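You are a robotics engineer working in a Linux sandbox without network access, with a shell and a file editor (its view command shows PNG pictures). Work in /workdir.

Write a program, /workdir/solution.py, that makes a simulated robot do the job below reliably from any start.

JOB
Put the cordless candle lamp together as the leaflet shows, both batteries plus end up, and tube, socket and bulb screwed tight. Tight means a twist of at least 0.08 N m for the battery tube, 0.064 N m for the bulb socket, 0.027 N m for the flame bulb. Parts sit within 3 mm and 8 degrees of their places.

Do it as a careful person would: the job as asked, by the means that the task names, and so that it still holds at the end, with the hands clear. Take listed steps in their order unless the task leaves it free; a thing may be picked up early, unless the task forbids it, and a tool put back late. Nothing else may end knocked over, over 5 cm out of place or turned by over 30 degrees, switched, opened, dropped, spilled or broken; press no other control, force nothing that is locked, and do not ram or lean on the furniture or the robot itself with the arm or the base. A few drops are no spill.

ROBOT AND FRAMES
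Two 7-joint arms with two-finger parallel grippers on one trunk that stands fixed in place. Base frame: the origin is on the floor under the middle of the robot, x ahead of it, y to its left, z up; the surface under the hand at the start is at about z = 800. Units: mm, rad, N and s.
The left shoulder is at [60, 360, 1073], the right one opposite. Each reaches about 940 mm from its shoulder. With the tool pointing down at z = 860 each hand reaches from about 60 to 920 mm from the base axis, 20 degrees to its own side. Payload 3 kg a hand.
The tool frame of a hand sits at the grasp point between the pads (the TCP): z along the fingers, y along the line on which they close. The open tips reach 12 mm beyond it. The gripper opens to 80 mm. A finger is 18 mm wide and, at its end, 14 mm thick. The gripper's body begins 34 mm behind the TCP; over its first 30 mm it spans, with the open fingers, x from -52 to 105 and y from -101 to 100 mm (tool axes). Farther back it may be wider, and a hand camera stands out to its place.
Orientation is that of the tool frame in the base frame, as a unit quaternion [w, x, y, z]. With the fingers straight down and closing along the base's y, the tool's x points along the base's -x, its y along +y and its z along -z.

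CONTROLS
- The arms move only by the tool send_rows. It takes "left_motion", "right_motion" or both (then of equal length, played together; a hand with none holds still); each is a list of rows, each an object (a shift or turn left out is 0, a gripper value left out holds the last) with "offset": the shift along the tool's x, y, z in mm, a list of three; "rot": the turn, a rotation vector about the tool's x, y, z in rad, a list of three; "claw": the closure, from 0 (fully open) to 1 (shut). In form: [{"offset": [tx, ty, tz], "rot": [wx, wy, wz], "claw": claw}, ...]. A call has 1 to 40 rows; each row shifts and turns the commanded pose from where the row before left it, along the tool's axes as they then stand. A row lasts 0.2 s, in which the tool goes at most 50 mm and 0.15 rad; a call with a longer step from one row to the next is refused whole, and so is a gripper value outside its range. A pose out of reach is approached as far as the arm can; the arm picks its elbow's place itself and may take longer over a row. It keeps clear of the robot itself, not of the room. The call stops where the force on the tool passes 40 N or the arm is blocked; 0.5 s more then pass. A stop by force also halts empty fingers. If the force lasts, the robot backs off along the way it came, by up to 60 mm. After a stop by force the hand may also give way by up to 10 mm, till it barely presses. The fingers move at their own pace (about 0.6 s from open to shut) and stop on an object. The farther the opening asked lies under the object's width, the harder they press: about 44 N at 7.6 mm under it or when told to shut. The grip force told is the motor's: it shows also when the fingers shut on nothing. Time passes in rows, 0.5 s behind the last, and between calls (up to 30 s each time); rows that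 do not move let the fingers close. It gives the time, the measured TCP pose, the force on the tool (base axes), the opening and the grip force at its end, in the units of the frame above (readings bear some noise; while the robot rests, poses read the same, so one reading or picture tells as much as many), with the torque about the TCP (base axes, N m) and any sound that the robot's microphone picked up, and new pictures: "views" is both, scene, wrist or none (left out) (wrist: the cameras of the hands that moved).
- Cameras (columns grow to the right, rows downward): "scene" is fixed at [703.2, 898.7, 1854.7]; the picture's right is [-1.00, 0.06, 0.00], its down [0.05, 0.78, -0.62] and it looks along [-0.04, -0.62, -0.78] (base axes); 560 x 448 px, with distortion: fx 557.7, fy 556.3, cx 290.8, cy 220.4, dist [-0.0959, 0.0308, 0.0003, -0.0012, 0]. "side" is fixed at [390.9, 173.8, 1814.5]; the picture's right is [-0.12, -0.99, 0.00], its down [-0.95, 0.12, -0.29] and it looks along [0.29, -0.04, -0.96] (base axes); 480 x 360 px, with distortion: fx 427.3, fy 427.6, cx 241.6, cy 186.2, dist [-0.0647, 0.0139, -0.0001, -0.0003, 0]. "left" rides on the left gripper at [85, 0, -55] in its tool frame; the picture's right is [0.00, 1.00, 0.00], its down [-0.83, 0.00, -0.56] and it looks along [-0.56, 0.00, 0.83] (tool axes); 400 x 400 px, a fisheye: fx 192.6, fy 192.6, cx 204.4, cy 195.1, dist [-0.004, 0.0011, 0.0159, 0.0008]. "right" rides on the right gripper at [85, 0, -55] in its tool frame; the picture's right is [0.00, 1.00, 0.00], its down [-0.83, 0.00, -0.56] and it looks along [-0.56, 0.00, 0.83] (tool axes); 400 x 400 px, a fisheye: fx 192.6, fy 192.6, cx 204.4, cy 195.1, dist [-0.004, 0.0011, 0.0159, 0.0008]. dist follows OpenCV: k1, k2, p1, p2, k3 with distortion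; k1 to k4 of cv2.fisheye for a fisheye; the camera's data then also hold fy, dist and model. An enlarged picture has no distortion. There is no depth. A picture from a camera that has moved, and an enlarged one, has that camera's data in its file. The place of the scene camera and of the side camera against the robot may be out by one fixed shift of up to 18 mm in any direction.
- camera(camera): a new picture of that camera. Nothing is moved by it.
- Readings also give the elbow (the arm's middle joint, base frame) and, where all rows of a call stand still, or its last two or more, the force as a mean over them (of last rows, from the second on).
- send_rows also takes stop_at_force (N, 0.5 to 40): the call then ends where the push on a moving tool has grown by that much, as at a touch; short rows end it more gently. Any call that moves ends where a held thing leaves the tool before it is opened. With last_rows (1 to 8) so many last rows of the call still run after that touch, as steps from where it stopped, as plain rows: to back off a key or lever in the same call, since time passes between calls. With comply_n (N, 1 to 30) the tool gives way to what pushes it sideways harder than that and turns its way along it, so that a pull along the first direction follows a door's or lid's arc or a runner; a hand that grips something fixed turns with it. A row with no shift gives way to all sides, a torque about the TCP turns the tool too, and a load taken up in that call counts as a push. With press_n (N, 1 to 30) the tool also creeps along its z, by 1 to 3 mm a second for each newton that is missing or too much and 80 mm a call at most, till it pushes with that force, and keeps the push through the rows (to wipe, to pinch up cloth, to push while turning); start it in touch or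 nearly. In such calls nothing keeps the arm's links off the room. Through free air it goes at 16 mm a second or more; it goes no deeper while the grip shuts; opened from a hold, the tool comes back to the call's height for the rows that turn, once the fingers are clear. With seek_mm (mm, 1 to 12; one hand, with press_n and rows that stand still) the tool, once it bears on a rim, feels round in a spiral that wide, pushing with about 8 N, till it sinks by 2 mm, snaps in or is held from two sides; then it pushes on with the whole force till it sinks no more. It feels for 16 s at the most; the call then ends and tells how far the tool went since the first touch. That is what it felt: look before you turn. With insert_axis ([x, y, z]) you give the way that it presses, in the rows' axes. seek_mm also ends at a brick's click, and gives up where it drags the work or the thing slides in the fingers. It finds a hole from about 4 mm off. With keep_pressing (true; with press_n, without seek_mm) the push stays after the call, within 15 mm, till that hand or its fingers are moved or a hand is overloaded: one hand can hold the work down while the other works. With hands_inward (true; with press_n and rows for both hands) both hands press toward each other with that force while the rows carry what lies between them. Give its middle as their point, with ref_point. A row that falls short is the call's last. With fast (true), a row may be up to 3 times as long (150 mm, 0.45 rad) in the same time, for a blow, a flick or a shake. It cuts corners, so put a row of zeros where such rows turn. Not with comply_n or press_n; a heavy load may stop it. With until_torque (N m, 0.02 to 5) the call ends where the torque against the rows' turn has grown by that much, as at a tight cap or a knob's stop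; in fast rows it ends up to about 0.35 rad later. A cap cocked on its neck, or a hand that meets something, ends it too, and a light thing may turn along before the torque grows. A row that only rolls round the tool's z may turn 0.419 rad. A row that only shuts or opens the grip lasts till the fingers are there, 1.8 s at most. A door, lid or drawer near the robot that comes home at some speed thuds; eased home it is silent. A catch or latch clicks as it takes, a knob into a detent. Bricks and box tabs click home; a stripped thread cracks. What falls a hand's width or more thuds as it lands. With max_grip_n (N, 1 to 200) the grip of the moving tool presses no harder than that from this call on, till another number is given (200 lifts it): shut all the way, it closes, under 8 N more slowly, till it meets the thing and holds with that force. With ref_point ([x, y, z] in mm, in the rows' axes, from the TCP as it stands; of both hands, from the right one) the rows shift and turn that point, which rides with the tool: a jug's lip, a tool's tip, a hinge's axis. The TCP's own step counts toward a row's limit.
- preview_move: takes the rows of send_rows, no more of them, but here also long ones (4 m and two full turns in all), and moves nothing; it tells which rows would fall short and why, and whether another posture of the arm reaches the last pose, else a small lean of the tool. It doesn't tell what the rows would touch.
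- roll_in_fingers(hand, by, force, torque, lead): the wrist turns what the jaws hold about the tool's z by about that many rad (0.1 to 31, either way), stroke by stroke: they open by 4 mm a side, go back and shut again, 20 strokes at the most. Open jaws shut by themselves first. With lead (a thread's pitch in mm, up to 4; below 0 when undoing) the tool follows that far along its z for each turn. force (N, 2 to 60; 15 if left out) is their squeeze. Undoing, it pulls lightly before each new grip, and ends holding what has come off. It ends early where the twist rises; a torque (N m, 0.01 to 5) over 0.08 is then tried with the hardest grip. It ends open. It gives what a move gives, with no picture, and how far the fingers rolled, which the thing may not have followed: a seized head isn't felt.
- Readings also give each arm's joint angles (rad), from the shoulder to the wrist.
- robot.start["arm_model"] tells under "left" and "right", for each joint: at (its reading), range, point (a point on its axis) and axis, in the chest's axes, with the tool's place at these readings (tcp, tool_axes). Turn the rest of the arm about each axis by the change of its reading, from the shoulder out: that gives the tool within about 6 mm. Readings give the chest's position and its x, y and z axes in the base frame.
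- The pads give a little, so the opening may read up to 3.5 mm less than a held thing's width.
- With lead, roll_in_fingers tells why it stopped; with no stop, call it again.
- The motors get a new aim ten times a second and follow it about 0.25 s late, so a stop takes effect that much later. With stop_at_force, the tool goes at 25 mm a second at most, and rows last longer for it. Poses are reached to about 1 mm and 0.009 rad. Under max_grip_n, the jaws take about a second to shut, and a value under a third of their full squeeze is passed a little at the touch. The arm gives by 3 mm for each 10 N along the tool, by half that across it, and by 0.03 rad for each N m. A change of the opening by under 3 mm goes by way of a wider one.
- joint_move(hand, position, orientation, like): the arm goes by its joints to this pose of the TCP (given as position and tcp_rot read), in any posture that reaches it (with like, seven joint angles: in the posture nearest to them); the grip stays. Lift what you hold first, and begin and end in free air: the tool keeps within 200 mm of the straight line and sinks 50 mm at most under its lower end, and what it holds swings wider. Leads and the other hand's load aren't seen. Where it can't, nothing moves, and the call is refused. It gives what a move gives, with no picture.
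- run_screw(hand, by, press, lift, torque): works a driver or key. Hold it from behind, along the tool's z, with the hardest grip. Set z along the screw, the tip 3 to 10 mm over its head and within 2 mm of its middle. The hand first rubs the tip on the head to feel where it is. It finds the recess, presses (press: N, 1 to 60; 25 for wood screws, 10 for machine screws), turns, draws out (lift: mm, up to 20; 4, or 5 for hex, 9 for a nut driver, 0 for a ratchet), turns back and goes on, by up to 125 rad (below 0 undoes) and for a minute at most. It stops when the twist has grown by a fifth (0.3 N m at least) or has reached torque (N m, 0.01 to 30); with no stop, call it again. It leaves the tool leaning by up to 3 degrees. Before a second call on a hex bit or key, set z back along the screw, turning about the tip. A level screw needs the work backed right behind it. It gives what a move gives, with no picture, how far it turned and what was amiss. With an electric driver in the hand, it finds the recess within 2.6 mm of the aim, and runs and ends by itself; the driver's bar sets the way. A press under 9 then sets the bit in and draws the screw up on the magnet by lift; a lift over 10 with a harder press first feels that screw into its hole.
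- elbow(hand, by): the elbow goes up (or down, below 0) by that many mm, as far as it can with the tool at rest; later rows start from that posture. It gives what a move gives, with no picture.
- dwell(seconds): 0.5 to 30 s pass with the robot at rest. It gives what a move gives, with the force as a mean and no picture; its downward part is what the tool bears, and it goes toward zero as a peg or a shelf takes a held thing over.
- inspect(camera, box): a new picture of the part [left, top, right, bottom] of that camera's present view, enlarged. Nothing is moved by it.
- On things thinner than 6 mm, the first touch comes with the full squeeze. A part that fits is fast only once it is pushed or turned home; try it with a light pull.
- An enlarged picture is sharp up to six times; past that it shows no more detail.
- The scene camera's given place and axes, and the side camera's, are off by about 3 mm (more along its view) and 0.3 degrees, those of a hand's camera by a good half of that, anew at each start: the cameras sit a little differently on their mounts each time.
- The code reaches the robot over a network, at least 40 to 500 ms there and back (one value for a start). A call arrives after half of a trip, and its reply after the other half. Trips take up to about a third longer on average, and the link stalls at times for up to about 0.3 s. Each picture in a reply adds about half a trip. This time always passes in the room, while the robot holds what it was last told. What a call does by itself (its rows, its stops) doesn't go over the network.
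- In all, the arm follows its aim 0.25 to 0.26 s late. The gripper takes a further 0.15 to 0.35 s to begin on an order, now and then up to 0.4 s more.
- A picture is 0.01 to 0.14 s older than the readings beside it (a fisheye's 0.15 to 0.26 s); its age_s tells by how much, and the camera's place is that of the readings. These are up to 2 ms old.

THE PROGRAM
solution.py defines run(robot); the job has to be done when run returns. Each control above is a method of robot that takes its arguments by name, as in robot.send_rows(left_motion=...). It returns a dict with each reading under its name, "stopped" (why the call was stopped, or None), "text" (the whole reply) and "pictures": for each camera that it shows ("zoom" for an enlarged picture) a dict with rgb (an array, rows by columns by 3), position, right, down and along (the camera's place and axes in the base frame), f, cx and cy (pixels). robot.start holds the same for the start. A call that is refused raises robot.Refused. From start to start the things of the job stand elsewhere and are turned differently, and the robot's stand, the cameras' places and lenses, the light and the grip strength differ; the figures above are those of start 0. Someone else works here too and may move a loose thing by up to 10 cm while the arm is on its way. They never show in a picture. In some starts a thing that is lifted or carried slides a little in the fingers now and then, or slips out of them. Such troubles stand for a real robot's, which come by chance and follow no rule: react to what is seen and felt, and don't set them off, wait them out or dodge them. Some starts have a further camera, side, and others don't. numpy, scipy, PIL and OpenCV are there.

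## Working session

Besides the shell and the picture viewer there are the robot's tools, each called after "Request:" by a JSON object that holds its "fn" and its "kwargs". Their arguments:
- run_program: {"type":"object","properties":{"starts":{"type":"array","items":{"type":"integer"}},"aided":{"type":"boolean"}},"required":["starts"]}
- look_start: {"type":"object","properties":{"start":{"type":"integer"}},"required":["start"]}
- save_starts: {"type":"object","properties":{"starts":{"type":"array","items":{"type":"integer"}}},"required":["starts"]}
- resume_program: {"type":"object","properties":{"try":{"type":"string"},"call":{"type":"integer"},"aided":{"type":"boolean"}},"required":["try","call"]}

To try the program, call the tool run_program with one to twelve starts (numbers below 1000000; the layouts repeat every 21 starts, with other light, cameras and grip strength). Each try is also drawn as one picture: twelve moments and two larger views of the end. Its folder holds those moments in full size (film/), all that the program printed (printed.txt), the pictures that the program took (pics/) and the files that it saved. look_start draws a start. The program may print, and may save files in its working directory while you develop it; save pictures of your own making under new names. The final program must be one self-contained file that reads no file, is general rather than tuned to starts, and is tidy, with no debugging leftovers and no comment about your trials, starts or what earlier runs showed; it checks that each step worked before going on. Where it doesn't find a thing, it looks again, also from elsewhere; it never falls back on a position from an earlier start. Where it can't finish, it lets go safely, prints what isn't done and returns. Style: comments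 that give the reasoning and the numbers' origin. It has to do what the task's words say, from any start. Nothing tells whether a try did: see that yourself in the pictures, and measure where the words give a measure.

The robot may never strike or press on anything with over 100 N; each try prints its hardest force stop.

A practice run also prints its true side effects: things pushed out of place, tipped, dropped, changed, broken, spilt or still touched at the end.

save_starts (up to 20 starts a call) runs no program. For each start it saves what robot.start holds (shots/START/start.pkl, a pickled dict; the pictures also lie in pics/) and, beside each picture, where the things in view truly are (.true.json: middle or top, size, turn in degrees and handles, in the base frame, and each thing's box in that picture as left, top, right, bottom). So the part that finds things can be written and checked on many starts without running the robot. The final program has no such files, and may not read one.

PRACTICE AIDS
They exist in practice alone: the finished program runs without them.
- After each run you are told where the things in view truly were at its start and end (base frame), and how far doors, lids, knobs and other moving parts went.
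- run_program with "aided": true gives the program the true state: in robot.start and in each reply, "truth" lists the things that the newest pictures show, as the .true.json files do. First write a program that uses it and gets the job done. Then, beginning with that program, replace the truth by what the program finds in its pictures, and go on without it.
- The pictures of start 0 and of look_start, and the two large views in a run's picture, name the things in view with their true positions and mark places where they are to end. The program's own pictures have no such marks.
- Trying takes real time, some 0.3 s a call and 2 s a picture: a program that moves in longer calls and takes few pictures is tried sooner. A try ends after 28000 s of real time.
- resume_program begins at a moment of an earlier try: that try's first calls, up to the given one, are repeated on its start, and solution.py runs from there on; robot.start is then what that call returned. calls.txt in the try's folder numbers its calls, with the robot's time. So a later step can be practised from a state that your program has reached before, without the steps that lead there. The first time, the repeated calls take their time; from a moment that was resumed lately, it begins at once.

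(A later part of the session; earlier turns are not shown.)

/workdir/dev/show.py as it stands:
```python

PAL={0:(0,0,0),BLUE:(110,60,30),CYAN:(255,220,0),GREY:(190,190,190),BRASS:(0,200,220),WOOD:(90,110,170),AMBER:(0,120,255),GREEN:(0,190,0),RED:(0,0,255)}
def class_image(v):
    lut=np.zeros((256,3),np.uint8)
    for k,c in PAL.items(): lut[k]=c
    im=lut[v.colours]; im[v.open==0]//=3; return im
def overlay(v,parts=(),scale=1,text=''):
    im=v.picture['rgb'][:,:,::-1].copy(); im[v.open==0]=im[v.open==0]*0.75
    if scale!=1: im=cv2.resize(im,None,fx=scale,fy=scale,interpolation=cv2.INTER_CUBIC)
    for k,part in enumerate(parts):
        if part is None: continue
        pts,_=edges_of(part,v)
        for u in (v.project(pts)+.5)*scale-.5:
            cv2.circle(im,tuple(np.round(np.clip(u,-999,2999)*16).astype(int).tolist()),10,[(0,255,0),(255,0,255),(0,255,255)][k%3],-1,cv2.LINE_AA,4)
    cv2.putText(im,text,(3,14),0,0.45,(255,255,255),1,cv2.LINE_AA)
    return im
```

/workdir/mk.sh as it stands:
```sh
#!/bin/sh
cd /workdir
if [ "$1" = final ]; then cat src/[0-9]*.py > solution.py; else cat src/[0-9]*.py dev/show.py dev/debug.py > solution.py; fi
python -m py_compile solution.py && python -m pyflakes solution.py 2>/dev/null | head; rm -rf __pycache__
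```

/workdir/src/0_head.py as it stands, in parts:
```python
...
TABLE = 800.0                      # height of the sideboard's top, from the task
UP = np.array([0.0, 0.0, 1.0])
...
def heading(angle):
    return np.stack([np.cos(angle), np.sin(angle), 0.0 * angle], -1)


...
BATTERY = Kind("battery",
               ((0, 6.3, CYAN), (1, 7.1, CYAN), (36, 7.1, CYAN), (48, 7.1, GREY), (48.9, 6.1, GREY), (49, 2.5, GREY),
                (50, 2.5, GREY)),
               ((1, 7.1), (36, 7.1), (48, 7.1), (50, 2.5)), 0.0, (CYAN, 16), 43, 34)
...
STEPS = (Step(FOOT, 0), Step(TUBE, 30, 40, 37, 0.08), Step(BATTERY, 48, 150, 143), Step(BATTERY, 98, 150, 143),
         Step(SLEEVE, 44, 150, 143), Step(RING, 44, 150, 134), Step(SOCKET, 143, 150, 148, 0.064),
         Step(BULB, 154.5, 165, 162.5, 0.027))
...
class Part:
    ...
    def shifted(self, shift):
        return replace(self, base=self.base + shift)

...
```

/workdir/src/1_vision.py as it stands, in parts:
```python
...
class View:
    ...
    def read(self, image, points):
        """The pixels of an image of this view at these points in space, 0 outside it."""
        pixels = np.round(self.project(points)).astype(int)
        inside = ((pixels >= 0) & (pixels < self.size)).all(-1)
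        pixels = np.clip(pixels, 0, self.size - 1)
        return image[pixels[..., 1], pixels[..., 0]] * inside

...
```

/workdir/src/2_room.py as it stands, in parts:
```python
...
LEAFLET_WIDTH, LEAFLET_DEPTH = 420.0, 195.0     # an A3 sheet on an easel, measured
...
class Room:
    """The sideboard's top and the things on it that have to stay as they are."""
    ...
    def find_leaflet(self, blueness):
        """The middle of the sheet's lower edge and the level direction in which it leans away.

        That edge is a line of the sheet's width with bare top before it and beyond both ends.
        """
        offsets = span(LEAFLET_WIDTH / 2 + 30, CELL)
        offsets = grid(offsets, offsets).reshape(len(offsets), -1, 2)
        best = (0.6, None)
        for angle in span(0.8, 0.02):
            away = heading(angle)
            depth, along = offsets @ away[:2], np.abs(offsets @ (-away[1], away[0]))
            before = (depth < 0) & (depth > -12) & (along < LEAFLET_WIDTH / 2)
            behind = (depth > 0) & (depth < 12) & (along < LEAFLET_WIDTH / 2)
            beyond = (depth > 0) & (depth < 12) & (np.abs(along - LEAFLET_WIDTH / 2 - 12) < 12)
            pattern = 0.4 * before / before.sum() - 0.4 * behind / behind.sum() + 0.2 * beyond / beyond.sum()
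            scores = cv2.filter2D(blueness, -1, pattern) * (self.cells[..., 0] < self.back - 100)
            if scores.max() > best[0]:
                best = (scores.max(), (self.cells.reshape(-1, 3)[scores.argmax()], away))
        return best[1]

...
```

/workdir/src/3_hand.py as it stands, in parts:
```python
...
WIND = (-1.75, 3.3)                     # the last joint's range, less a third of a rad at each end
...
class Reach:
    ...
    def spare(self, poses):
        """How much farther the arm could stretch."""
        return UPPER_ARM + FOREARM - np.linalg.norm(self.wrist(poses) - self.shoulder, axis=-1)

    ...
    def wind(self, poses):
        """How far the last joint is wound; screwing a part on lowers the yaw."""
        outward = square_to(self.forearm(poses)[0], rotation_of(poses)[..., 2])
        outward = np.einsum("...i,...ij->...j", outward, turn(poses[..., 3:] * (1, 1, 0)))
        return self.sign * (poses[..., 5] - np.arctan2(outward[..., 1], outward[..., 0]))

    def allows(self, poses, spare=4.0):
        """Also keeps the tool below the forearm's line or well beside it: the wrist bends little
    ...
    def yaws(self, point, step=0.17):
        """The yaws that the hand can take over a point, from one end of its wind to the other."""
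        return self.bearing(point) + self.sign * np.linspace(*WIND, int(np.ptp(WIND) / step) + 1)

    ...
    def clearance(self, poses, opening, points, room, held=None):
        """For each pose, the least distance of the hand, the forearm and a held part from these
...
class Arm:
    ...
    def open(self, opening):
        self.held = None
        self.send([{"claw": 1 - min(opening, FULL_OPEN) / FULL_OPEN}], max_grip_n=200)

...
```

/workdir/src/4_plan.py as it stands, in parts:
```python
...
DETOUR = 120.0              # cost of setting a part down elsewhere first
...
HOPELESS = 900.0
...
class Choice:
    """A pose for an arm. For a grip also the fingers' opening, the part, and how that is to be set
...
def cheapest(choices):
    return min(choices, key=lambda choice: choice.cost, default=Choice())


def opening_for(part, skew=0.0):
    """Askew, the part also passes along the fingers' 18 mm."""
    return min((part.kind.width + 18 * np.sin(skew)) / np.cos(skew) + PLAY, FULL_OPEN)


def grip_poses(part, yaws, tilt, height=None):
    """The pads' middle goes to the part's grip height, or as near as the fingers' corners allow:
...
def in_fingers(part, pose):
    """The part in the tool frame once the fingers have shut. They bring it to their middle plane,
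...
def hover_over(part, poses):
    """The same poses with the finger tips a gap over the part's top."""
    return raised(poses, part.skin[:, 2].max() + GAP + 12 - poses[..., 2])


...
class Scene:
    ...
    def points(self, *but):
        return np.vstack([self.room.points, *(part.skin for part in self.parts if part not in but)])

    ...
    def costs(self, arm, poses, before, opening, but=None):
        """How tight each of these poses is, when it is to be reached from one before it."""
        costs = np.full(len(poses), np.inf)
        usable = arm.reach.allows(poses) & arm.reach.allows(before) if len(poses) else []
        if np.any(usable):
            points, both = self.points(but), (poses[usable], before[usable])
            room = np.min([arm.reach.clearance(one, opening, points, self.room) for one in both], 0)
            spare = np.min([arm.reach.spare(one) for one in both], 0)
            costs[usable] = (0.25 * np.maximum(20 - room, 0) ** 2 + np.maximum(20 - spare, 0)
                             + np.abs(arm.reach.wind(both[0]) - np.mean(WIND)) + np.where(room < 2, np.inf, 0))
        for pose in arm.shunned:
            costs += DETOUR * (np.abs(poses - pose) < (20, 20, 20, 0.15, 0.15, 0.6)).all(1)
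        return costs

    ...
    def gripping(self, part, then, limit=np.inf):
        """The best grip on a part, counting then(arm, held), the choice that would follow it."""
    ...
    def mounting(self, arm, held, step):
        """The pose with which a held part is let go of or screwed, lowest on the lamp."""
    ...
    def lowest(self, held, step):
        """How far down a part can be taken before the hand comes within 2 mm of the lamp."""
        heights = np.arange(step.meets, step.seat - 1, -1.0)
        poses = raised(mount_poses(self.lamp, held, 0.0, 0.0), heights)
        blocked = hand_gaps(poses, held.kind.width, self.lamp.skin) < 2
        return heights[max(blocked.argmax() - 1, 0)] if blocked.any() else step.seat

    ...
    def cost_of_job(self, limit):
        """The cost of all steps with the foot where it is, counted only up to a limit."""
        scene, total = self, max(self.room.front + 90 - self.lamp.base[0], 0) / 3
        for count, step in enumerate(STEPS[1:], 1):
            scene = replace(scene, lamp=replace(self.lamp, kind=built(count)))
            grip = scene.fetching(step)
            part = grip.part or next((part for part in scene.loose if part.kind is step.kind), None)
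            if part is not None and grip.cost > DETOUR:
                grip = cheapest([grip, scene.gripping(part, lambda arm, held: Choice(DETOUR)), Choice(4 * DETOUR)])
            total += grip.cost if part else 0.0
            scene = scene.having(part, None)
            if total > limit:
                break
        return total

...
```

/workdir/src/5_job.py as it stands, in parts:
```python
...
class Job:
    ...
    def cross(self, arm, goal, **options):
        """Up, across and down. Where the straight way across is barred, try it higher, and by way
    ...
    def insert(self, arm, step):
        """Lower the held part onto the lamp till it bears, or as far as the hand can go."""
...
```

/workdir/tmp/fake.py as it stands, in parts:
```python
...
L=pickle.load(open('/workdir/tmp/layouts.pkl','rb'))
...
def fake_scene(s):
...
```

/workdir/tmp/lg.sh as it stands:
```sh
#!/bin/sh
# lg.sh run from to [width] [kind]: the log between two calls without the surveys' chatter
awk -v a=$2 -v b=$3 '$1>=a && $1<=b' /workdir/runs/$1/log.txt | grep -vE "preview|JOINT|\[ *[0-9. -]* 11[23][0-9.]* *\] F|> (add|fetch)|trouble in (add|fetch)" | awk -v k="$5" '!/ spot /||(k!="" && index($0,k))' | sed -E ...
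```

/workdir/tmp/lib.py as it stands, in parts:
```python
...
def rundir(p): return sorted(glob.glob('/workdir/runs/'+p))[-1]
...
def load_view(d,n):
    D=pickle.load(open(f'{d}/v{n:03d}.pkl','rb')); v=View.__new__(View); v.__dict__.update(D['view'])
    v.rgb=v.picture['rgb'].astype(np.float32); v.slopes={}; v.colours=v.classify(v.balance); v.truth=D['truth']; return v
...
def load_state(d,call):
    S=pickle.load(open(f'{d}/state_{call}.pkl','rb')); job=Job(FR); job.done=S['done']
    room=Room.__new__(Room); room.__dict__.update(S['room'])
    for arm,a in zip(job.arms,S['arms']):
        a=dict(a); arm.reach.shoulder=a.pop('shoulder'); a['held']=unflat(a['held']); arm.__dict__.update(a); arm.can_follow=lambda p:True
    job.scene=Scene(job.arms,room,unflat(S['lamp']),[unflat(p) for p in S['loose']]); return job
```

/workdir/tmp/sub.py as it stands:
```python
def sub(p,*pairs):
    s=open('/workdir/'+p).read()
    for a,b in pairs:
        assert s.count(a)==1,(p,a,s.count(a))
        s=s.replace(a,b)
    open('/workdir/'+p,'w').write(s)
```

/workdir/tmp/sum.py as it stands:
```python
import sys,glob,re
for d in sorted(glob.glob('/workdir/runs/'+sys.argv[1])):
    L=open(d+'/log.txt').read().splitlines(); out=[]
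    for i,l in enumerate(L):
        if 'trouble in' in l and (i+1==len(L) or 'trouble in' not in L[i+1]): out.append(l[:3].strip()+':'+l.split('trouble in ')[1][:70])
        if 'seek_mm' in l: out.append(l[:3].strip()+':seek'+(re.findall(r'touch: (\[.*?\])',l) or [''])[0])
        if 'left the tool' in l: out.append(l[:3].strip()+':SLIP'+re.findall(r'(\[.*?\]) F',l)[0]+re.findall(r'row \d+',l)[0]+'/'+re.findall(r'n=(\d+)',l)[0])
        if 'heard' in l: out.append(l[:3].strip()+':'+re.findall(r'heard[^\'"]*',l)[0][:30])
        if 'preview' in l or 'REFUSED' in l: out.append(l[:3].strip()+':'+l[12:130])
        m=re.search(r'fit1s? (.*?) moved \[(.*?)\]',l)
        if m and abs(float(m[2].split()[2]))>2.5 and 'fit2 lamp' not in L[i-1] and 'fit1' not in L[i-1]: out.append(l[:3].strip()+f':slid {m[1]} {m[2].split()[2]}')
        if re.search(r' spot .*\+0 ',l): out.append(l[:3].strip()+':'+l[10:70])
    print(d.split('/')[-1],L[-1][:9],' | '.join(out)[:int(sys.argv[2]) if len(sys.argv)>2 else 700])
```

```bash
cd /workdir && python tmp/sum.py '031_*' 300; ls runs/031_start87 | grep state | head -30 | tr '\n' ' '; grep -E "> (pick_up|set_down)" runs/031_start87/log.txt runs/029_start87/log.txt runs/020_start66/log.txt runs/022_start66/log.txt 2>/dev/null| cut -c1-200 | grep -v "sleeve\|ring\|bulb"; grep "spot battery" runs/031_start87/log.txt | head -8
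```

```text
031_start105 229   456 
031_start106 256   539 32:slid foot -2.9 | 99:seek[-1.3, -1.5, 0.5] | 243:SLIP[608.2 186.1 986.2]row 1/1
031_start107 223   471 
031_start109 236   508 160:seek[-0.6, 2.5, -2.5]
031_start110 255   476 32:SLIP[ 578.2   97.1 1071.8]row 8/27 | 32:add the battery tube left the fingers | 216:spot flame bulb in v45+0 0.54 [ 596.8 -208.4  800. ] [0.0, 0
031_start111 272   530 91:seek[0.8, 0.7, -32.9] | 166:SLIP[601.5 274.8 967.8]row 7/26 | 166:add the bulb socket left the fingers
031_start112 243   482 
031_start113 249   535 105:slid battery -4.5
031_start114 237   506 169:seek[0.4, -0.8, 0.0]
031_start87 267   489 98:add there is no way to bring the battery to the lamp | 116:add there is no way to bring the battery to the lamp | 137:add there is no way to bring the battery to the lamp | 159:add there is no way to bring the battery to the lamp | 181:add there is no way to bring the battery to the lamp | 204:ad
state_116.pkl state_137.pkl state_159.pkl state_181.pkl state_204.pkl state_224.pkl state_245.pkl state_265.pkl state_38.pkl state_78.pkl state_98.pkl runs/031_start87/log.txt: 21    29 > pick_up right foot cost 42 [860.87, -318.63, 832.17, -0.15, -0.09, 2.13] -> ('foot', array([ 640., -268.,  800.]), array([0., 0., 1.]))
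runs/031_start87/log.txt: 30    78 > set_down right foot
runs/031_start87/log.txt: 38    92 > pick_up right battery tube cost 0 [804.85, -188.66, 910.0, 0.0, -0.0, 1.09] -> None
runs/031_start87/log.txt: 78   172 > pick_up right battery cost 0 [654.03, 24.43, 846.0, 0.0, -0.0, 1.44] -> None
runs/029_start87/log.txt: 21    28 > pick_up right foot cost 46 [861.16, -319.11, 832.17, 0.12, -0.13, 0.74] -> ('foot', array([687.,  92., 800.]), array([0., 0., 1.]))
runs/029_start87/log.txt: 30    76 > set_down right foot
runs/029_start87/log.txt: 38    91 > pick_up right battery tube cost 1 [806.22, -188.26, 910.0, 0.0, -0.0, 1.09] -> None
runs/029_start87/log.txt: 78   173 > pick_up left battery cost 11 [655.21, 24.81, 845.95, 0.16, 0.06, -1.2] -> None
runs/029_start87/log.txt:118   274 > pick_up right battery cost 106 [952.96, -199.23, 844.93, 0.14, -0.86, 3.3] -> None
runs/029_start87/log.txt:145   319 > pick_up right battery cost 117 [954.28, -198.19, 844.93, 0.14, -0.86, 3.3] -> None
runs/020_start66/log.txt: 29    69 > set_down right 
runs/022_start66/log.txt: 20    26 > pick_up right foot cost 42 [861.25, -317.39, 832.47, -0.15, -0.09, 2.13] -> ('foot', array([ 837., -371.,  800.]), array([0., 0., 1.]))
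runs/022_start66/log.txt: 29    73 > set_down right foot
runs/022_start66/log.txt: 50    98 > pick_up right foot cost 42 [858.09, -319.54, 832.47, -0.15, -0.09, 2.13] -> ('foot', array([ 837., -371.,  800.]), array([0., 0., 1.]))
runs/022_start66/log.txt: 60   136 > set_down right foot
runs/022_start66/log.txt: 68   148 > pick_up right battery tube cost 1 [805.99, -186.4, 910.0, 0.0, -0.0, 1.09] -> None
runs/022_start66/log.txt:107   225 > pick_up right battery cost 1 [654.19, 25.79, 846.0, 0.0, -0.0, 1.44] -> None
runs/022_start66/log.txt:142   285 > pick_up right battery cost 128 [953.83, -196.97, 844.93, 0.14, -0.86, 3.31] -> None
 21    29 spot battery tube in v1+7 0.62 [ 804.9 -188.7  800. ] [0.0, 0.0, 1.0] err [ 0.9 -1.7  0. ] tilt 0/0
 21    29 spot battery tube in v1+7 0.50 [661.9 169.5 816.8] [-1.0, -0.02, -0.06] err [-201.9  355.3  -46.8] tilt 93/0
 21    29 spot battery in v1+7 0.91 [ 955.7 -198.8  800. ] [0.0, 0.0, 1.0] err [-0.3 -0.8  0. ] tilt 0/0
 21    29 spot battery in v1+7 0.80 [654.   24.4 800. ] [0.0, 0.0, 1.0] err [-1.  -0.6  0. ] tilt 0/0
116   231 spot battery in v22+7 0.90 [ 956.9 -198.9  800. ] [0.0, 0.0, 1.0] err [ 0.9 -0.9  0. ] tilt 0/0
137   266 spot battery in v30+7 0.89 [ 955.5 -199.1  800. ] [0.0, 0.0, 1.0] err [-0.5 -1.1  0. ] tilt 0/0
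159   303 spot battery in v38+7 0.88 [ 955.3 -199.6  800. ] [0.0, 0.0, 1.0] err [-0.7 -1.6  0. ] tilt 0/0
181   339 spot battery in v46+7 0.83 [ 956.2 -198.2  800. ] [0.0, 0.0, 1.0] err [ 0.2 -0.2  0. ] tilt 0/0
```

```bash
cd /workdir && cat > tmp/t_r3.py <<'E'
exec(open('/workdir/tmp/lib.py').read())
def why(sc,part,step,tilts=np.radians([-30,-35,-40,-45,-50,-55,-60,-65,-70])):
    for arm in sc.arms[:1]:
        for tilt in tilts:
            poses=grip_poses(part,arm.reach.yaws(part.base,0.05),tilt); h=hover_over(part,poses)
            sp=np.minimum(arm.reach.spare(poses),arm.reach.spare(h)); ok=arm.reach.allows(poses,-999)&arm.reach.allows(h,-999)
            cl={k:np.min([arm.reach.clearance(p,opening_for(part),pts,sc.room) for p in (poses,h)],0) for k,pts in [('wall/table',np.zeros((0,3))),('room',sc.room.points),('parts',sc.points(part))]}
            m=np.min([sp-4,*[c-2 for c in cl.values()]],0)-100*~ok; i=m.argmax()
            held=in_fingers(part,poses[i])
            print(f'  {arm.side[0]}{np.degrees(tilt):.0f} yaw {poses[i,5]:.2f} sp{sp[i]:.0f} ok{int(ok[i])} n{(m>0).sum()}',{k:round(c[i]) for k,c in cl.items()},'mount',sc.mounting(arm,held,step).cost, sc.lowest(held,step))
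if sys.argv[0].endswith('t_r3.py'):
  for d,c in (('031_start87',98),('029_start87',118)):
    job=load_state(rundir(d),c); sc=job.scene; p=max([p for p in sc.loose if p.kind is BATTERY],key=lambda p:p.base[0])
    print(d,p.base,'back',sc.room.back,'leaflet',sc.room.leaflet,'lamp',sc.lamp.base, sc.arms[0].reach.shoulder); why(sc,p,STEPS[3])
E
python tmp/t_r3.py
```

```text
031_start87 [ 955.7 -198.8  800. ] back 998.0 leaflet (array([742., 176., 800.]), array([1. , 0.1, 0. ])) lamp [ 641.9 -268.4  800. ] [  59.9 -360.  1073.1]
  r-30 yaw 3.12 sp-17 ok1 n0 {'wall/table': -29, 'room': -29, 'parts': -29} mount 0.02175360444054797 120.0
  r-35 yaw 3.07 sp-9 ok1 n0 {'wall/table': -21, 'room': -21, 'parts': -21} mount 0.016035255241634516 121.0
  r-40 yaw 2.87 sp-8 ok1 n0 {'wall/table': -14, 'room': -14, 'parts': -20} mount 0.026213354510620346 122.0
  r-45 yaw 2.77 sp-6 ok1 n0 {'wall/table': -6, 'room': -6, 'parts': -20} mount 0.01226111497482274 123.0
  r-50 yaw 2.67 sp-8 ok1 n0 {'wall/table': 3, 'room': 3, 'parts': -17} mount 0.008031080551312741 123.0
  r-55 yaw 2.62 sp-8 ok1 n0 {'wall/table': 7, 'room': 7, 'parts': -13} mount 0.039905131004482675 122.0
  r-60 yaw 2.62 sp-5 ok1 n0 {'wall/table': 2, 'room': -1, 'parts': -9} mount 0.09075237952037574 121.0
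  r-65 yaw 2.57 sp-8 ok1 n0 {'wall/table': -7, 'room': -7, 'parts': -14} mount 0.1238212599411399 121.0
  r-70 yaw 2.57 sp-7 ok1 n0 {'wall/table': -17, 'room': -21, 'parts': -21} mount 0.14524676687194416 121.0Traceback (most recent call last):
  File "/workdir/tmp/t_r3.py", line 13, in <module>
    job=load_state(rundir(d),c); sc=job.scene; p=max([p for p in sc.loose if p.kind is BATTERY],key=lambda p:p.base[0])
  File "<string>", line 25, in load_state
FileNotFoundError: [Errno 2] No such file or directory: '/workdir/runs/029_start87/state_118.pkl'
```

```bash
cd /workdir && cat > tmp/t_r4.py <<'E'
exec(open('/workdir/tmp/t_r3.py').read())
for d,c in (('031_start87',98),('029_start87',98)):
    d=rundir(d); c=sorted(int(f.split('_')[-1][:-4]) for f in glob.glob(d+'/state_*'))[2]
    job=load_state(d,c); sc=job.scene; part=max([p for p in sc.loose if p.kind is BATTERY],key=lambda p:p.base[0]); arm=sc.arms[0]
    print(d,c,part.base,'back',sc.room.back,'leaflet',sc.room.leaflet,'lamp',sc.lamp.base)
    for tilt in np.radians([-45,-50,-55,-60]):
        poses=grip_poses(part,arm.reach.yaws(part.base),tilt); h=hover_over(part,poses)
        sp=np.minimum(arm.reach.spare(poses),arm.reach.spare(h)); ok=arm.reach.allows(poses,-999)&arm.reach.allows(h,-999)
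        cl={k:np.min([arm.reach.clearance(p,opening_for(part),pts,sc.room) for p in (poses,h)],0) for k,pts in [('wall',np.zeros((0,3))),('room',sc.room.points),*((p.kind.name,p.skin) for p in sc.parts if p is not part)]}
        for i in np.where(ok&(sp>-5)&(cl['wall']>-5))[0]: print(f'  {np.degrees(tilt):.0f} yaw {poses[i,5]:.2f} sp{sp[i]:.0f}',{k:round(c[i],1) for k,c in cl.items() if k=='wall' or c[i]<cl['wall'][i]-0.1})
E
python tmp/t_r4.py
```

```text
/workdir/runs/031_start87 98 [ 955.7 -198.8  800. ] back 998.0 leaflet (array([742., 176., 800.]), array([1. , 0.1, 0. ])) lamp [ 641.9 -268.4  800. ]
  -45 yaw 2.96 sp1 {'wall': np.float64(-3.9), 'lamp': np.float64(-36.8), 'candle sleeve': np.float64(-8.0)}
  -45 yaw 3.13 sp4 {'wall': np.float64(-0.4), 'lamp': np.float64(-50.4), 'candle sleeve': np.float64(-4.2)}
  -45 yaw 3.30 sp5 {'wall': np.float64(-3.5), 'lamp': np.float64(-56.9), 'candle sleeve': np.float64(-5.9)}
  -50 yaw 2.78 sp-1 {'wall': np.float64(3.6), 'lamp': np.float64(-26.0), 'candle sleeve': np.float64(-6.1)}
  -50 yaw 2.96 sp5 {'wall': np.float64(6.1), 'room': np.float64(-3.9), 'lamp': np.float64(-44.7)}
  -50 yaw 3.13 sp7 {'wall': np.float64(8.4), 'room': np.float64(-8.4), 'lamp': np.float64(-59.3), 'holly ring': np.float64(5.9)}
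  -50 yaw 3.30 sp8 {'wall': np.float64(6.5), 'lamp': np.float64(-59.6), 'candle sleeve': np.float64(-7.4)}
  -55 yaw 2.78 sp2 {'wall': np.float64(4.8), 'room': np.float64(-9.9), 'lamp': np.float64(-29.4), 'holly ring': np.float64(1.6)}
/workdir/runs/029_start87 101 [ 955.2 -198.9  800. ] back 998.0 leaflet (array([742., 176., 800.]), array([1. , 0.1, 0. ])) lamp [687.7  92.8 800. ]
  -45 yaw 2.96 sp1 {'wall': np.float64(-3.4), 'candle sleeve': np.float64(-6.5)}
  -45 yaw 3.13 sp5 {'wall': np.float64(0.1), 'candle sleeve': np.float64(-3.3)}
  -45 yaw 3.30 sp6 {'wall': np.float64(-3.0), 'candle sleeve': np.float64(-5.7)}
  -50 yaw 2.78 sp-1 {'wall': np.float64(4.1), 'candle sleeve': np.float64(-5.7)}
  -50 yaw 2.96 sp5 {'wall': np.float64(6.6), 'room': np.float64(-4.4)}
  -50 yaw 3.13 sp8 {'wall': np.float64(7.9), 'room': np.float64(-9.3), 'holly ring': np.float64(5.6)}
  -50 yaw 3.30 sp8 {'wall': np.float64(7.0), 'candle sleeve': np.float64(-7.0)}
  -55 yaw 2.78 sp2 {'wall': np.float64(4.7), 'room': np.float64(-10.4), 'holly ring': np.float64(1.7)}
```

```bash
cd /workdir && python - <<'E'
import sys; sys.path.insert(0,'tmp')
from sub import sub
sub('src/4_plan.py',('''            if part is not None and grip.cost > DETOUR:
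                grip = cheapest([grip, scene.gripping(part, lambda arm, held: Choice(DETOUR)), Choice(4 * DETOUR)])
''','''            if part is not None and grip.cost > DETOUR:
                alone = replace(scene, loose=[part])        # a detour can clear its neighbours away, but not the lamp
                grip = cheapest([grip, alone.gripping(part, lambda arm, held: Choice(DETOUR)), Choice(HOPELESS)])
'''))
E
cat > tmp/t_jit.py <<'E'
exec(open('/workdir/tmp/t_rand.py').read())
def rand_scene(seed):
    rng=np.random.default_rng(seed); sc=fake_scene(21+seed%100); j=lambda p:p.shifted(rng.normal(0,1.0,3)*(1,1,0))
    sc.lamp=j(sc.lamp); sc.loose=[j(p) for p in sc.loose]; sc.room.back+=rng.choice([-1,1,1,3]); sc.room.front+=rng.choice([0,2,4]); sc.room.right+=rng.choice([0,2,4]); sc.room.points=sc.room.points+rng.normal(0,1.0,3)*(1,1,0); return sc
for o in Pool(2).imap(one,eval(sys.argv[1])): print(o,flush=True)
E
OMP_NUM_THREADS=1 OPENBLAS_NUM_THREADS=1 timeout 560 python tmp/t_jit.py '[3+100*k for k in range(12)]' | cut -c1-300
```

```text
3 foot [ 863. -320.] -> [ 826. -371.] r-10:42 10s serves [1, 0] | tube r0:1 batt r0:1 batt r0:242(c44,s55,w0.9)<10s>[slee->[ 661. -326.]]r-50:122(c5,s8,w3.0) slee r0:1 ring r0:1 sock r0:15 bulb r0:1
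103 foot [ 862. -318.] -> [ 824. -373.] r-10:42 8s serves [1, 0] | tube r0:0 batt r0:1 batt r0:224(c45,s58,w0.9)<13s>[slee->[ 674. -343.]]r-50:104(c7,s8,w3.0) slee r0:1 ring r0:1 sock r0:15 bulb r0:1
203 foot [ 860. -317.] -> [ 822. -369.] r-10:41 10s serves [1, 0] | tube r0:0 batt r0:0 batt r0:246(c45,s59,w0.9)<8s>[slee->[ 672. -339.]]r-50:126(c5,s6,w3.0) slee r0:1 ring r0:1 sock r0:15 bulb r0:1
303 foot [ 860. -317.] -> [ 824. -373.] r-10:41 8s serves [1, 0] | tube r0:0 batt r0:1 batt r0:234(c46,s59,w0.9)<9s>[slee->[ 674. -343.]]r-50:114(c6,s7,w3.0) slee r0:1 ring r0:1 sock r0:15 bulb r0:1
403 foot [ 862. -316.] -> [ 826. -369.] r-10:41 7s serves [1, 0] | tube r0:1 batt r0:1 batt r0:222(c45,s58,w0.9)<9s>[slee->[ 661. -369.]]r-50:102(c8,s7,w3.0) slee r0:1 ring r0:1 sock r0:16 bulb r0:1
503 foot [ 861. -319.] -> [ 822. -369.] r-10:41 7s serves [1, 0] | tube r0:0 batt r0:0 batt r0:246(c43,s56,w0.9)<9s>[slee->[ 672. -339.]]r-50:125(c4,s8,w3.0) slee r0:1 ring r0:1 sock r0:14 bulb r0:1
603 foot [ 860. -317.] -> [ 826. -373.] r-10:41 10s serves [1, 0] | tube r0:1 batt r0:1 batt r0:231(c44,s57,w0.9)<9s>[slee->[ 661. -328.]]r-50:111(c6,s8,w3.0) slee r0:1 ring r0:1 sock r0:15 bulb r0:1
703 foot [ 861. -317.] -> [ 824. -373.] r-10:41 9s serves [1, 0] | tube r0:0 batt r0:1 batt r0:235(c46,s60,w0.9)<9s>[slee->[ 674. -343.]]r-50:115(c6,s7,w3.0) slee r0:1 ring r0:1 sock r0:14 bulb r0:1
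803 foot [ 861. -317.] -> [ 826. -373.] r-10:41 8s serves [1, 0] | tube r0:1 batt r0:1 batt r0:241(c46,s60,w0.9)<10s>[slee->[ 661. -328.]]r-50:121(c5,s8,w3.0) slee r0:1 ring r0:1 sock r0:15 bulb r0:1
903 foot [ 861. -316.] -> [ 826. -369.] r-10:41 8s serves [1, 0] | tube r0:1 batt r0:1 batt r0:250(c44,s57,w0.9)<9s>[slee->[ 661. -324.]]r-50:129(c4,s7,w3.0) slee r0:1 ring r0:1 sock r0:14 bulb r0:1
1003 foot [ 860. -317.] -> [ 824. -371.] r-10:41 9s serves [1, 0] | tube r0:0 batt r0:1 batt r0:229(c45,s58,w0.9)<9s>[slee->[ 674. -341.]]r-50:109(c7,s8,w3.0) slee r0:1 ring r0:1 sock r0:13 bulb r0:1
1103 foot [ 863. -318.] -> [ 824. -373.] r-10:42 9s serves [1, 0] | tube r0:0 batt r0:1 batt r0:245(c47,s60,w0.9)<9s>[slee->[ 674. -343.]]r-50:125(c5,s7,w3.0) slee r0:1 ring r0:1 sock r0:15 bulb r0:1
```

```bash
cd /workdir && cat > tmp/t_back.py <<'E'
exec(open('/workdir/tmp/fake.py').read())
rows=[]
for d in sorted(glob.glob('/workdir/runs/0[23]*')):
    fs=glob.glob(d+'/state_*')
    if not fs: continue
    S=pickle.load(open(fs[0],'rb')); s=int(d.split('start')[1]); f=fake_scene(21+s%21).room; r=S['room']
    if r['leaflet'] is None: print(d,'no leaflet'); continue
    rows.append([r['back']-f.back,r['front']-f.front,r['right']-f.right,*(r['leaflet'][0]-f.leaflet[0])[:2],np.degrees(np.cross(f.leaflet[1],r['leaflet'][1])[2]),len(r['boxes']),*S['arms'][0]['shoulder']])
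rows=np.array(rows); print(len(rows)); print('mean',rows.mean(0)); print('sd',rows.std(0)); print('min',rows.min(0)); print('max',rows.max(0))
E
python tmp/t_back.py; cat > tmp/st_spot.py <<'E'
import glob,re,collections,numpy as np
T=collections.defaultdict(list); F=collections.defaultdict(list)
for d in sorted(glob.glob('/workdir/runs/0[23]*/')):
    for l in open(d+'log.txt'):
        m=re.search(r'spot (.*?) in v\d+\+7 ([\d.]+) \[.*?\] \[(.*?)\] err \[(.*?)\] tilt (\d+)/(\d+)',l)
        if m:
            e=np.linalg.norm([float(x) for x in m[4].split()][:2]); up=int(m[5])<20; ok=e<8 and (int(m[6])<20)==up
            (T if ok else F)[(m[1],up)].append((float(m[2]),d.split('/')[-2]+':'+l[:3].strip()))
for k in sorted(set(T)|set(F)): print(k,'true',len(T[k]),sorted(T[k])[:3],'\n      false',len(F[k]),sorted(F[k])[::-1][:3])
E
python tmp/st_spot.py
```

```text
64
mean [  -0.4   -0.6    0.9    0.8    2.9    0.1    2.5   59.9 -360.  1073. ]
sd [1.2 1.  1.1 1.  2.2 0.4 0.5 0.1 0.1 0.1]
min [  -3.    -2.    -2.    -1.5    0.    -0.9    2.    59.7 -360.2 1072.7]
max [   1.     2.     2.     4.5    9.6    1.     3.    60.3 -359.8 1073.3]Traceback (most recent call last):
  File "/workdir/tmp/st_spot.py", line 4, in <module>
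    for l in open(d+'log.txt'):
             ~~~~^^^^^^^^^^^^^
FileNotFoundError: [Errno 2] No such file or directory: '/workdir/runs/021_start71/log.txt'
```

```bash
cd /workdir && sed -i "s#glob.glob('/workdir/runs/0\[23\]\*/')#[f[:-7] for f in glob.glob('/workdir/runs/0[23]*/log.txt')]#" tmp/st_spot.py && python tmp/st_spot.py; tmp/lg.sh 031_start106 238 247 260
```

```text
('battery', False) true 47 [(0.64, '025_start44:201'), (0.66, '028_start54:240'), (0.67, '025_start44:265')] 
      false 5 [(0.22, '027_start52:233'), (0.19, '030_start94:20'), (0.16, '027_start58:136')]
('battery', True) true 244 [(0.61, '026_start52:226'), (0.62, '027_start52:233'), (0.64, '027_start58:136')] 
      false 57 [(0.47, '029_start86:234'), (0.47, '029_start86:173'), (0.43, '029_start86:90')]
('battery tube', False) true 23 [(0.82, '027_start52:213'), (0.82, '027_start52:96'), (0.83, '027_start52:141')] 
      false 16 [(0.89, '027_start58:92'), (0.89, '027_start58:156'), (0.86, '027_start58:112')]
('battery tube', True) true 71 [(0.62, '020_start66:20'), (0.62, '022_start66:20'), (0.62, '029_start87:21')] 
      false 35 [(0.56, '027_start58:92'), (0.52, '027_start58:156'), (0.51, '027_start58:112')]
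('bulb socket', True) true 211 [(0.66, '027_start58:296'), (0.71, '028_start60:196'), (0.71, '028_start60:231')] 
      false 0 []
('candle sleeve', False) true 19 [(0.53, '027_start57:196'), (0.73, '026_start54:189'), (0.73, '026_start54:215')] 
      false 7 [(0.29, '027_start52:233'), (0.27, '027_start52:162'), (0.22, '027_start52:191')]
('candle sleeve', True) true 173 [(0.68, '029_start86:133'), (0.68, '029_start86:90'), (0.68, '030_start96:20')] 
      false 23 [(0.41, '027_start57:196'), (0.37, '027_start52:387'), (0.36, '027_start58:317')]
('flame bulb', False) true 37 [(0.61, '026_start54:501'), (0.69, '028_start52:405'), (0.71, '027_start54:394')] 
      false 65 [(0.3, '030_start96:20'), (0.29, '028_start54:20'), (0.29, '027_start54:20')]
('flame bulb', True) true 208 [(0.53, '030_start96:20'), (0.54, '020_start75:20'), (0.54, '026_start54:20')] 
      false 94 [(0.49, '027_start54:459'), (0.41, '027_start54:329'), (0.41, '027_start54:309')]
('foot', True) true 106 [(0.72, '030_start94:20'), (0.73, '024_start46:20'), (0.73, '030_start100:21')] 
      false 0 []
('holly ring', True) true 209 [(0.56, '028_start54:109'), (0.56, '028_start54:130'), (0.56, '028_start54:205')] 
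      false 0 []
('lamp', True) true 221 [(0.28, '027_start57:235'), (0.44, '026_start54:501'), (0.46, '031_start110:51')] 
      false 0 []
238 500 . r n=1 {max_grip_n: 30.0} [608.1 186.5 987.2] F [ 1.3 0.1 -0.6] w 19.7 sw -0.56 
239 504 . r n=14 {press_n: 6.24, until_torque: 0.097} [608.4 186.6 985.6] F [-1.3 -2.7 7.8] w 19.6 sw 0.09 
240 506 . r n=1 {max_grip_n: 200} [608.4 186.4 985.6] F [-1.4 -0.1 0.1] w 40.6 sw 0.09 
241 509 . r n=15 [607.6 186.2 983.9] F [ 0.4 -0.3 0.6] w 40.6 sw -0.53 
242 510 . r n=2 [608.7 185.7 986.3] F [-0.2 -0.6 1. ] w 40.6 sw -0.53 
243 513 . r n=1 {max_grip_n: 30.0} [608.2 186.1 986.2] F [-0.5 1.1 0.4] w 19.6 sw -0.53 [stopped in row 1 (right hand): the held thing left the tool; the commanded pose is now the measured one]
244 517 . r n=14 {press_n: 6.24, until_torque: 0.097} [608.6 186.3 984.6] F [-1.9 -2.2 4.8] w 19.6 sw 0.10 
245 518 . r n=1 {max_grip_n: 200} [608.5 186.2 984.7] F [-0.3 0.5 -0.9] w 40.6 sw 0.08 
246 522 . r n=15 [608.9 185.7 984.3] F [-0.2 -0.6 -0.2] w 40.6 sw -0.54 
247 523 . r n=2 [607.9 186.4 983.6] F [-0.5 -0.1 0. ] w 40.6 sw -0.54 
```

```bash
cd /workdir && python - <<'E'
import sys; sys.path.insert(0,'tmp')
from sub import sub
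sub('src/4_plan.py',('''        """How tight each of these poses is, when it is to be reached from one before it."""
''','''        """How tight each of these poses is, when it is to be reached from one before it. Places are known
        to about 2 mm, so with under 3 mm of room a detour comes cheaper."""
'''),('''            costs[usable] = (0.25 * np.maximum(20 - room, 0) ** 2 + np.maximum(20 - spare, 0)
                             + np.abs(arm.reach.wind(both[0]) - np.mean(WIND)) + np.where(room < 2, np.inf, 0))
''','''            tightness = 0.25 * np.maximum(20 - room, 0) ** 2 + 60 * np.maximum(4 - room, 0) + np.maximum(20 - spare, 0)
            costs[usable] = np.where(room > 0.5, tightness + np.abs(arm.reach.wind(both[0]) - np.mean(WIND)), np.inf)
'''))
E
export OMP_NUM_THREADS=1 OPENBLAS_NUM_THREADS=1; timeout 570 python tmp/t_jit.py 'list(range(100,120))+list(range(200,220))' > tmp/jit.txt; wc -l tmp/jit.txt; grep -E "NONE|\[0, 0\]|\(c[0-9],|s[0-9],|\[[a-z]+->" tmp/jit.txt | cut -c1-300
```

```text
40 tmp/jit.txt
101 foot [ 851. -235.] -> [611. 101.] r0:46 13s serves [1, 1] | tube r0:15 batt r0:1 batt l0:1 slee r50:144(c5,s15,w-0.1) ring l0:0 sock r0:7 bulb r0:6
103 foot [ 862. -318.] -> [ 824. -373.] r-10:42 7s serves [1, 0] | tube r0:0 batt r0:1 batt r0:224(c45,s58,w0.9)<9s>[slee->[ 674. -343.]]r-50:104(c7,s8,w3.0) slee r0:1 ring r0:1 sock r0:15 bulb r0:1
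113 foot [647. 252.]  38s serves [0, 1] | tube r-20:49(c19,s25,w2.0) batt l0:0 batt l0:1 slee r-20:23(c21,s36,w1.5) ring l0:0 sock l-10:81(c7,s53,w0.9) bulb l0:6
114 foot [631. -51.] -> [592.  32.] l0:30 62s serves [1, 1] | tube r0:0 batt l0:0 batt l-50:136(c4,s23,w1.0)<5s> slee r10:24(c21,s13,w-0.0) ring r0:19 sock l0:8 bulb r0:0
201 foot [ 854. -234.] -> [622. 101.] r10:46 20s serves [1, 1] | tube r-10:36(c40,s23,w2.0) batt r0:1 batt l0:7 slee r50:248(c3,s15,w-0.1) ring l0:0 sock r0:16 bulb r0:5
203 foot [ 860. -317.] -> [ 822. -369.] r-10:41 9s serves [1, 0] | tube r0:0 batt r0:0 batt r0:246(c45,s59,w0.9)<10s>[slee->[ 672. -339.]]r-50:126(c5,s6,w3.0) slee r0:1 ring r0:1 sock r0:15 bulb r0:1
213 foot [645. 250.]  36s serves [0, 1] | tube r-20:49(c19,s25,w2.0) batt l0:0 batt l0:1 slee r-20:22(c20,s25,w1.3) ring l0:0 sock l-10:81(c7,s53,w0.9) bulb l0:5
214 foot [634. -51.] -> [622. -11.] r0:30 50s serves [1, 1] | tube r0:0 batt r0:0 batt r-45:103(c5,s57,w-1.0) slee r10:26(c20,s11,w-0.0) ring r0:1 sock l0:7 bulb r0:0
217 foot [746. -36.] -> [667.  26.] r0:30 25s serves [1, 1] | tube l0:0 batt r0:1 batt r30:83(c11,s5,w-0.0) slee l0:0 ring r0:0 sock l0:1 bulb r0:0
218 foot [ 618. -106.] -> [ 772. -283.] r0:30 33s serves [1, 0] | tube r0:0 batt r0:0 batt r0:0 slee r0:0 ring r25:52(c12,s26,w0.6) sock r0:1 bulb r0:48(c6,s57,w-0.2)
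```

```bash
cd /workdir && cat > tmp/t_leaf.py <<'E'
exec(open('/workdir/tmp/fake.py').read())
import collections; R=collections.defaultdict(list)
for d in sorted(glob.glob('/workdir/runs/0[23]*')):
    fs=glob.glob(d+'/state_*')
    if not fs: continue
    S=pickle.load(open(fs[0],'rb')); s=int(d.split('start')[1]); f=fake_scene(21+s%21).room; r=S['room']
    R[s%21].append(f"{d.split('/')[-1][:3]}_{s}:{(r['leaflet'][0]-f.leaflet[0])[:2].round(1).tolist()}")
for k in sorted(R): print(k,fake_scene(21+k).room.leaflet[0][:2],[t for t in L[21+k] if t['name']=='leaflet'][0]['size'],' '.join(R[k][-4:]))
E
python tmp/t_leaf.py
```

```text
0 [792.5 270. ] [420.0, 193.0, 265.0] 020_63:[-0.5, 0.0] 024_42:[1.5, 2.0] 029_84:[1.5, 2.0] 031_105:[1.5, 0.0]
1 [742.5 270. ] [420.0, 193.0, 265.0] 020_64:[-0.5, 0.0] 029_85:[1.5, 4.0] 031_106:[1.5, 0.0]
2 [792.5 320. ] [420.0, 193.0, 265.0] 024_44:[-0.5, 2.0] 025_44:[-0.5, 2.0] 029_86:[1.5, 2.0] 031_107:[1.5, 6.0]
3 [741.2 174.2] [420.0, 193.0, 265.0] 020_66:[0.8, 1.8] 022_66:[0.8, 1.8] 029_87:[0.8, 1.8] 031_87:[0.8, 1.8]
4 [714.5 247. ] [420.0, 193.0, 265.0] 020_67:[-0.5, 1.0] 024_46:[-0.5, 1.0] 029_88:[-0.5, 3.0] 031_109:[1.5, 1.0]
5 [690.6 225.6] [420.0, 193.0, 265.0] 024_47:[1.4, 4.4] 029_89:[-0.6, 2.4] 031_110:[-0.6, 0.4]
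6 [726.6 274.1] [420.0, 193.0, 265.0] 025_48:[1.4, 5.9] 026_48:[1.4, 1.9] 029_90:[1.4, 1.9] 031_111:[1.4, 3.9]
7 [823.5 234. ] [420.0, 193.0, 265.0] 025_49:[2.5, 4.0] 029_91:[4.5, 4.0] 031_112:[2.5, 4.0]
8 [792.5 170. ] [420.0, 193.0, 265.0] 020_71:[1.5, 2.0] 023_71:[1.5, 2.0] 029_92:[-0.5, 2.0] 031_113:[-0.5, 0.0]
9 [732.5 171.7] [420.0, 193.0, 265.0] 025_51:[1.5, 0.3] 029_93:[1.5, 4.3] 031_114:[1.5, 2.3]
10 [733.6 332.4] [420.0, 193.0, 265.0] 026_52:[0.4, 9.6] 027_52:[0.4, 7.6] 028_52:[0.4, 7.6] 030_94:[0.4, 7.6]
11 [736.5 230.7] [420.0, 193.0, 265.0] 020_74:[1.5, 1.3] 030_95:[1.5, 1.3]
12 [730.5 142. ] [420.0, 193.0, 265.0] 026_54:[1.5, 2.0] 027_54:[1.5, 2.0] 028_54:[1.5, 2.0] 030_96:[1.5, 0.0]
13 [724.5 299. ] [420.0, 193.0, 265.0] 020_76:[-0.5, 3.0] 030_97:[1.5, 5.0]
14 [687.5 238.7] [420.0, 193.0, 265.0] 020_77:[0.5, 3.3] 026_56:[-1.5, 7.3] 030_98:[0.5, 5.3]
15 [732.5 180. ] [420.0, 193.0, 265.0] 027_57:[-0.5, 2.0] 030_99:[1.5, 2.0]
16 [688.5 258.7] [420.0, 193.0, 265.0] 027_58:[1.5, 1.3] 030_100:[-0.5, 1.3]
17 [737.5 265. ] [420.0, 193.0, 265.0] 020_80:[0.5, 3.0] 028_59:[0.5, 5.0] 030_101:[0.5, 5.0]
18 [734.6 218.4] [420.0, 193.0, 265.0] 020_81:[1.4, 3.6] 028_60:[1.4, 5.6] 030_102:[1.4, 7.6]
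19 [677.6 254.1] [420.0, 193.0, 265.0] 030_103:[0.4, 3.9]
```

```bash
cd /workdir && python - <<'E'
import sys; sys.path.insert(0,'tmp')
from sub import sub
sub('src/2_room.py',('''        That edge is a line of the sheet's width with bare top before it and beyond both ends.
''','''        That edge is a line of the sheet's width with bare top before it and beyond its ends. The right
        end has the say, since the sheet hides some of the top beyond its left end from the lookouts.
'''),('''            depth, along = offsets @ away[:2], np.abs(offsets @ (-away[1], away[0]))
            before = (depth < 0) & (depth > -12) & (along < LEAFLET_WIDTH / 2)
            behind = (depth > 0) & (depth < 12) & (along < LEAFLET_WIDTH / 2)
            beyond = (depth > 0) & (depth < 12) & (np.abs(along - LEAFLET_WIDTH / 2 - 12) < 12)
''','''            depth, leftward = offsets @ away[:2], offsets @ (-away[1], away[0])
            outside = np.abs(leftward) - LEAFLET_WIDTH / 2
            before = (depth < 0) & (depth > -12) & (outside < 0)
            behind = (depth > 0) & (depth < 12) & (outside < 0)
            beyond = ((depth > 0) & (depth < 12) & (outside > 0) & (outside < 24)) * np.where(leftward < 0, 4, 1)
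'''))
E
cat > tmp/t_leaf2.py <<'E'
exec(open('/workdir/tmp/lib.py').read())
L=pickle.load(open('/workdir/tmp/layouts.pkl','rb'))
from multiprocessing import Pool
def one(d):
    s=int(d.split('start')[1]); lf=[t for t in L[21+s%21] if t['name']=='leaflet'][0]; away=heading(np.radians(lf['yaw']+90)); mid=np.array([*lf['centre'][:2],TABLE])-96.5*away
    r=Room([load_view(d,n) for n in range(1,9)])
    end=lambda m,a: m-210*np.cross(UP,a)
    return f"{s%21}:{(end(*r.leaflet)-end(mid,away))[:2].round(1).tolist()}/{np.degrees(np.cross(away,r.leaflet[1])[2]):.1f}"
print(' '.join(Pool(2).map(one,sorted(glob.glob('/workdir/runs/029*')+glob.glob('/workdir/runs/03[01]*')+glob.glob('/workdir/runs/026*')))))
E
OMP_NUM_THREADS=1 OPENBLAS_NUM_THREADS=1 python tmp/t_leaf2.py
```

```text
6:[4.0, -0.2]/0.7 10:[-0.6, 3.7]/-0.3 12:[1.5, 2.0]/0.0 14:[-2.0, 3.3]/-0.1 0:[1.5, 0.0]/0.0 1:[1.5, 0.0]/0.0 2:[1.5, 2.0]/0.0 3:[0.3, -2.3]/-0.1 4:[-0.5, 3.0]/0.0 5:[2.5, 0.4]/0.3 6:[4.0, -0.2]/0.7 7:[4.5, 4.0]/0.0 8:[-0.5, 2.0]/0.0 9:[1.0, 2.3]/-0.1 16:[5.2, 1.3]/1.0 17:[0.5, 3.0]/0.0 18:[0.4, -0.3]/-0.3 19:[-1.2, 0.0]/-0.4 10:[-0.6, 3.7]/-0.3 11:[5.2, 1.3]/1.0 12:[1.5, 0.0]/0.0 13:[1.5, 3.0]/0.0 14:[-0.0, 3.3]/-0.1 15:[1.5, 2.0]/0.0 0:[1.5, 0.0]/0.0 1:[1.5, 0.0]/0.0 2:[1.5, 6.0]/0.0 4:[1.5, 1.0]/0.0 5:[0.5, 0.4]/0.3 6:[4.0, 3.8]/0.7 7:[0.5, 2.0]/0.0 8:[-0.5, 0.0]/0.0 9:[5.2, 2.3]/1.0 3:[2.3, -4.3]/-0.1
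```

```bash
cd /workdir && ./mk.sh
```

```text
(no output)
```

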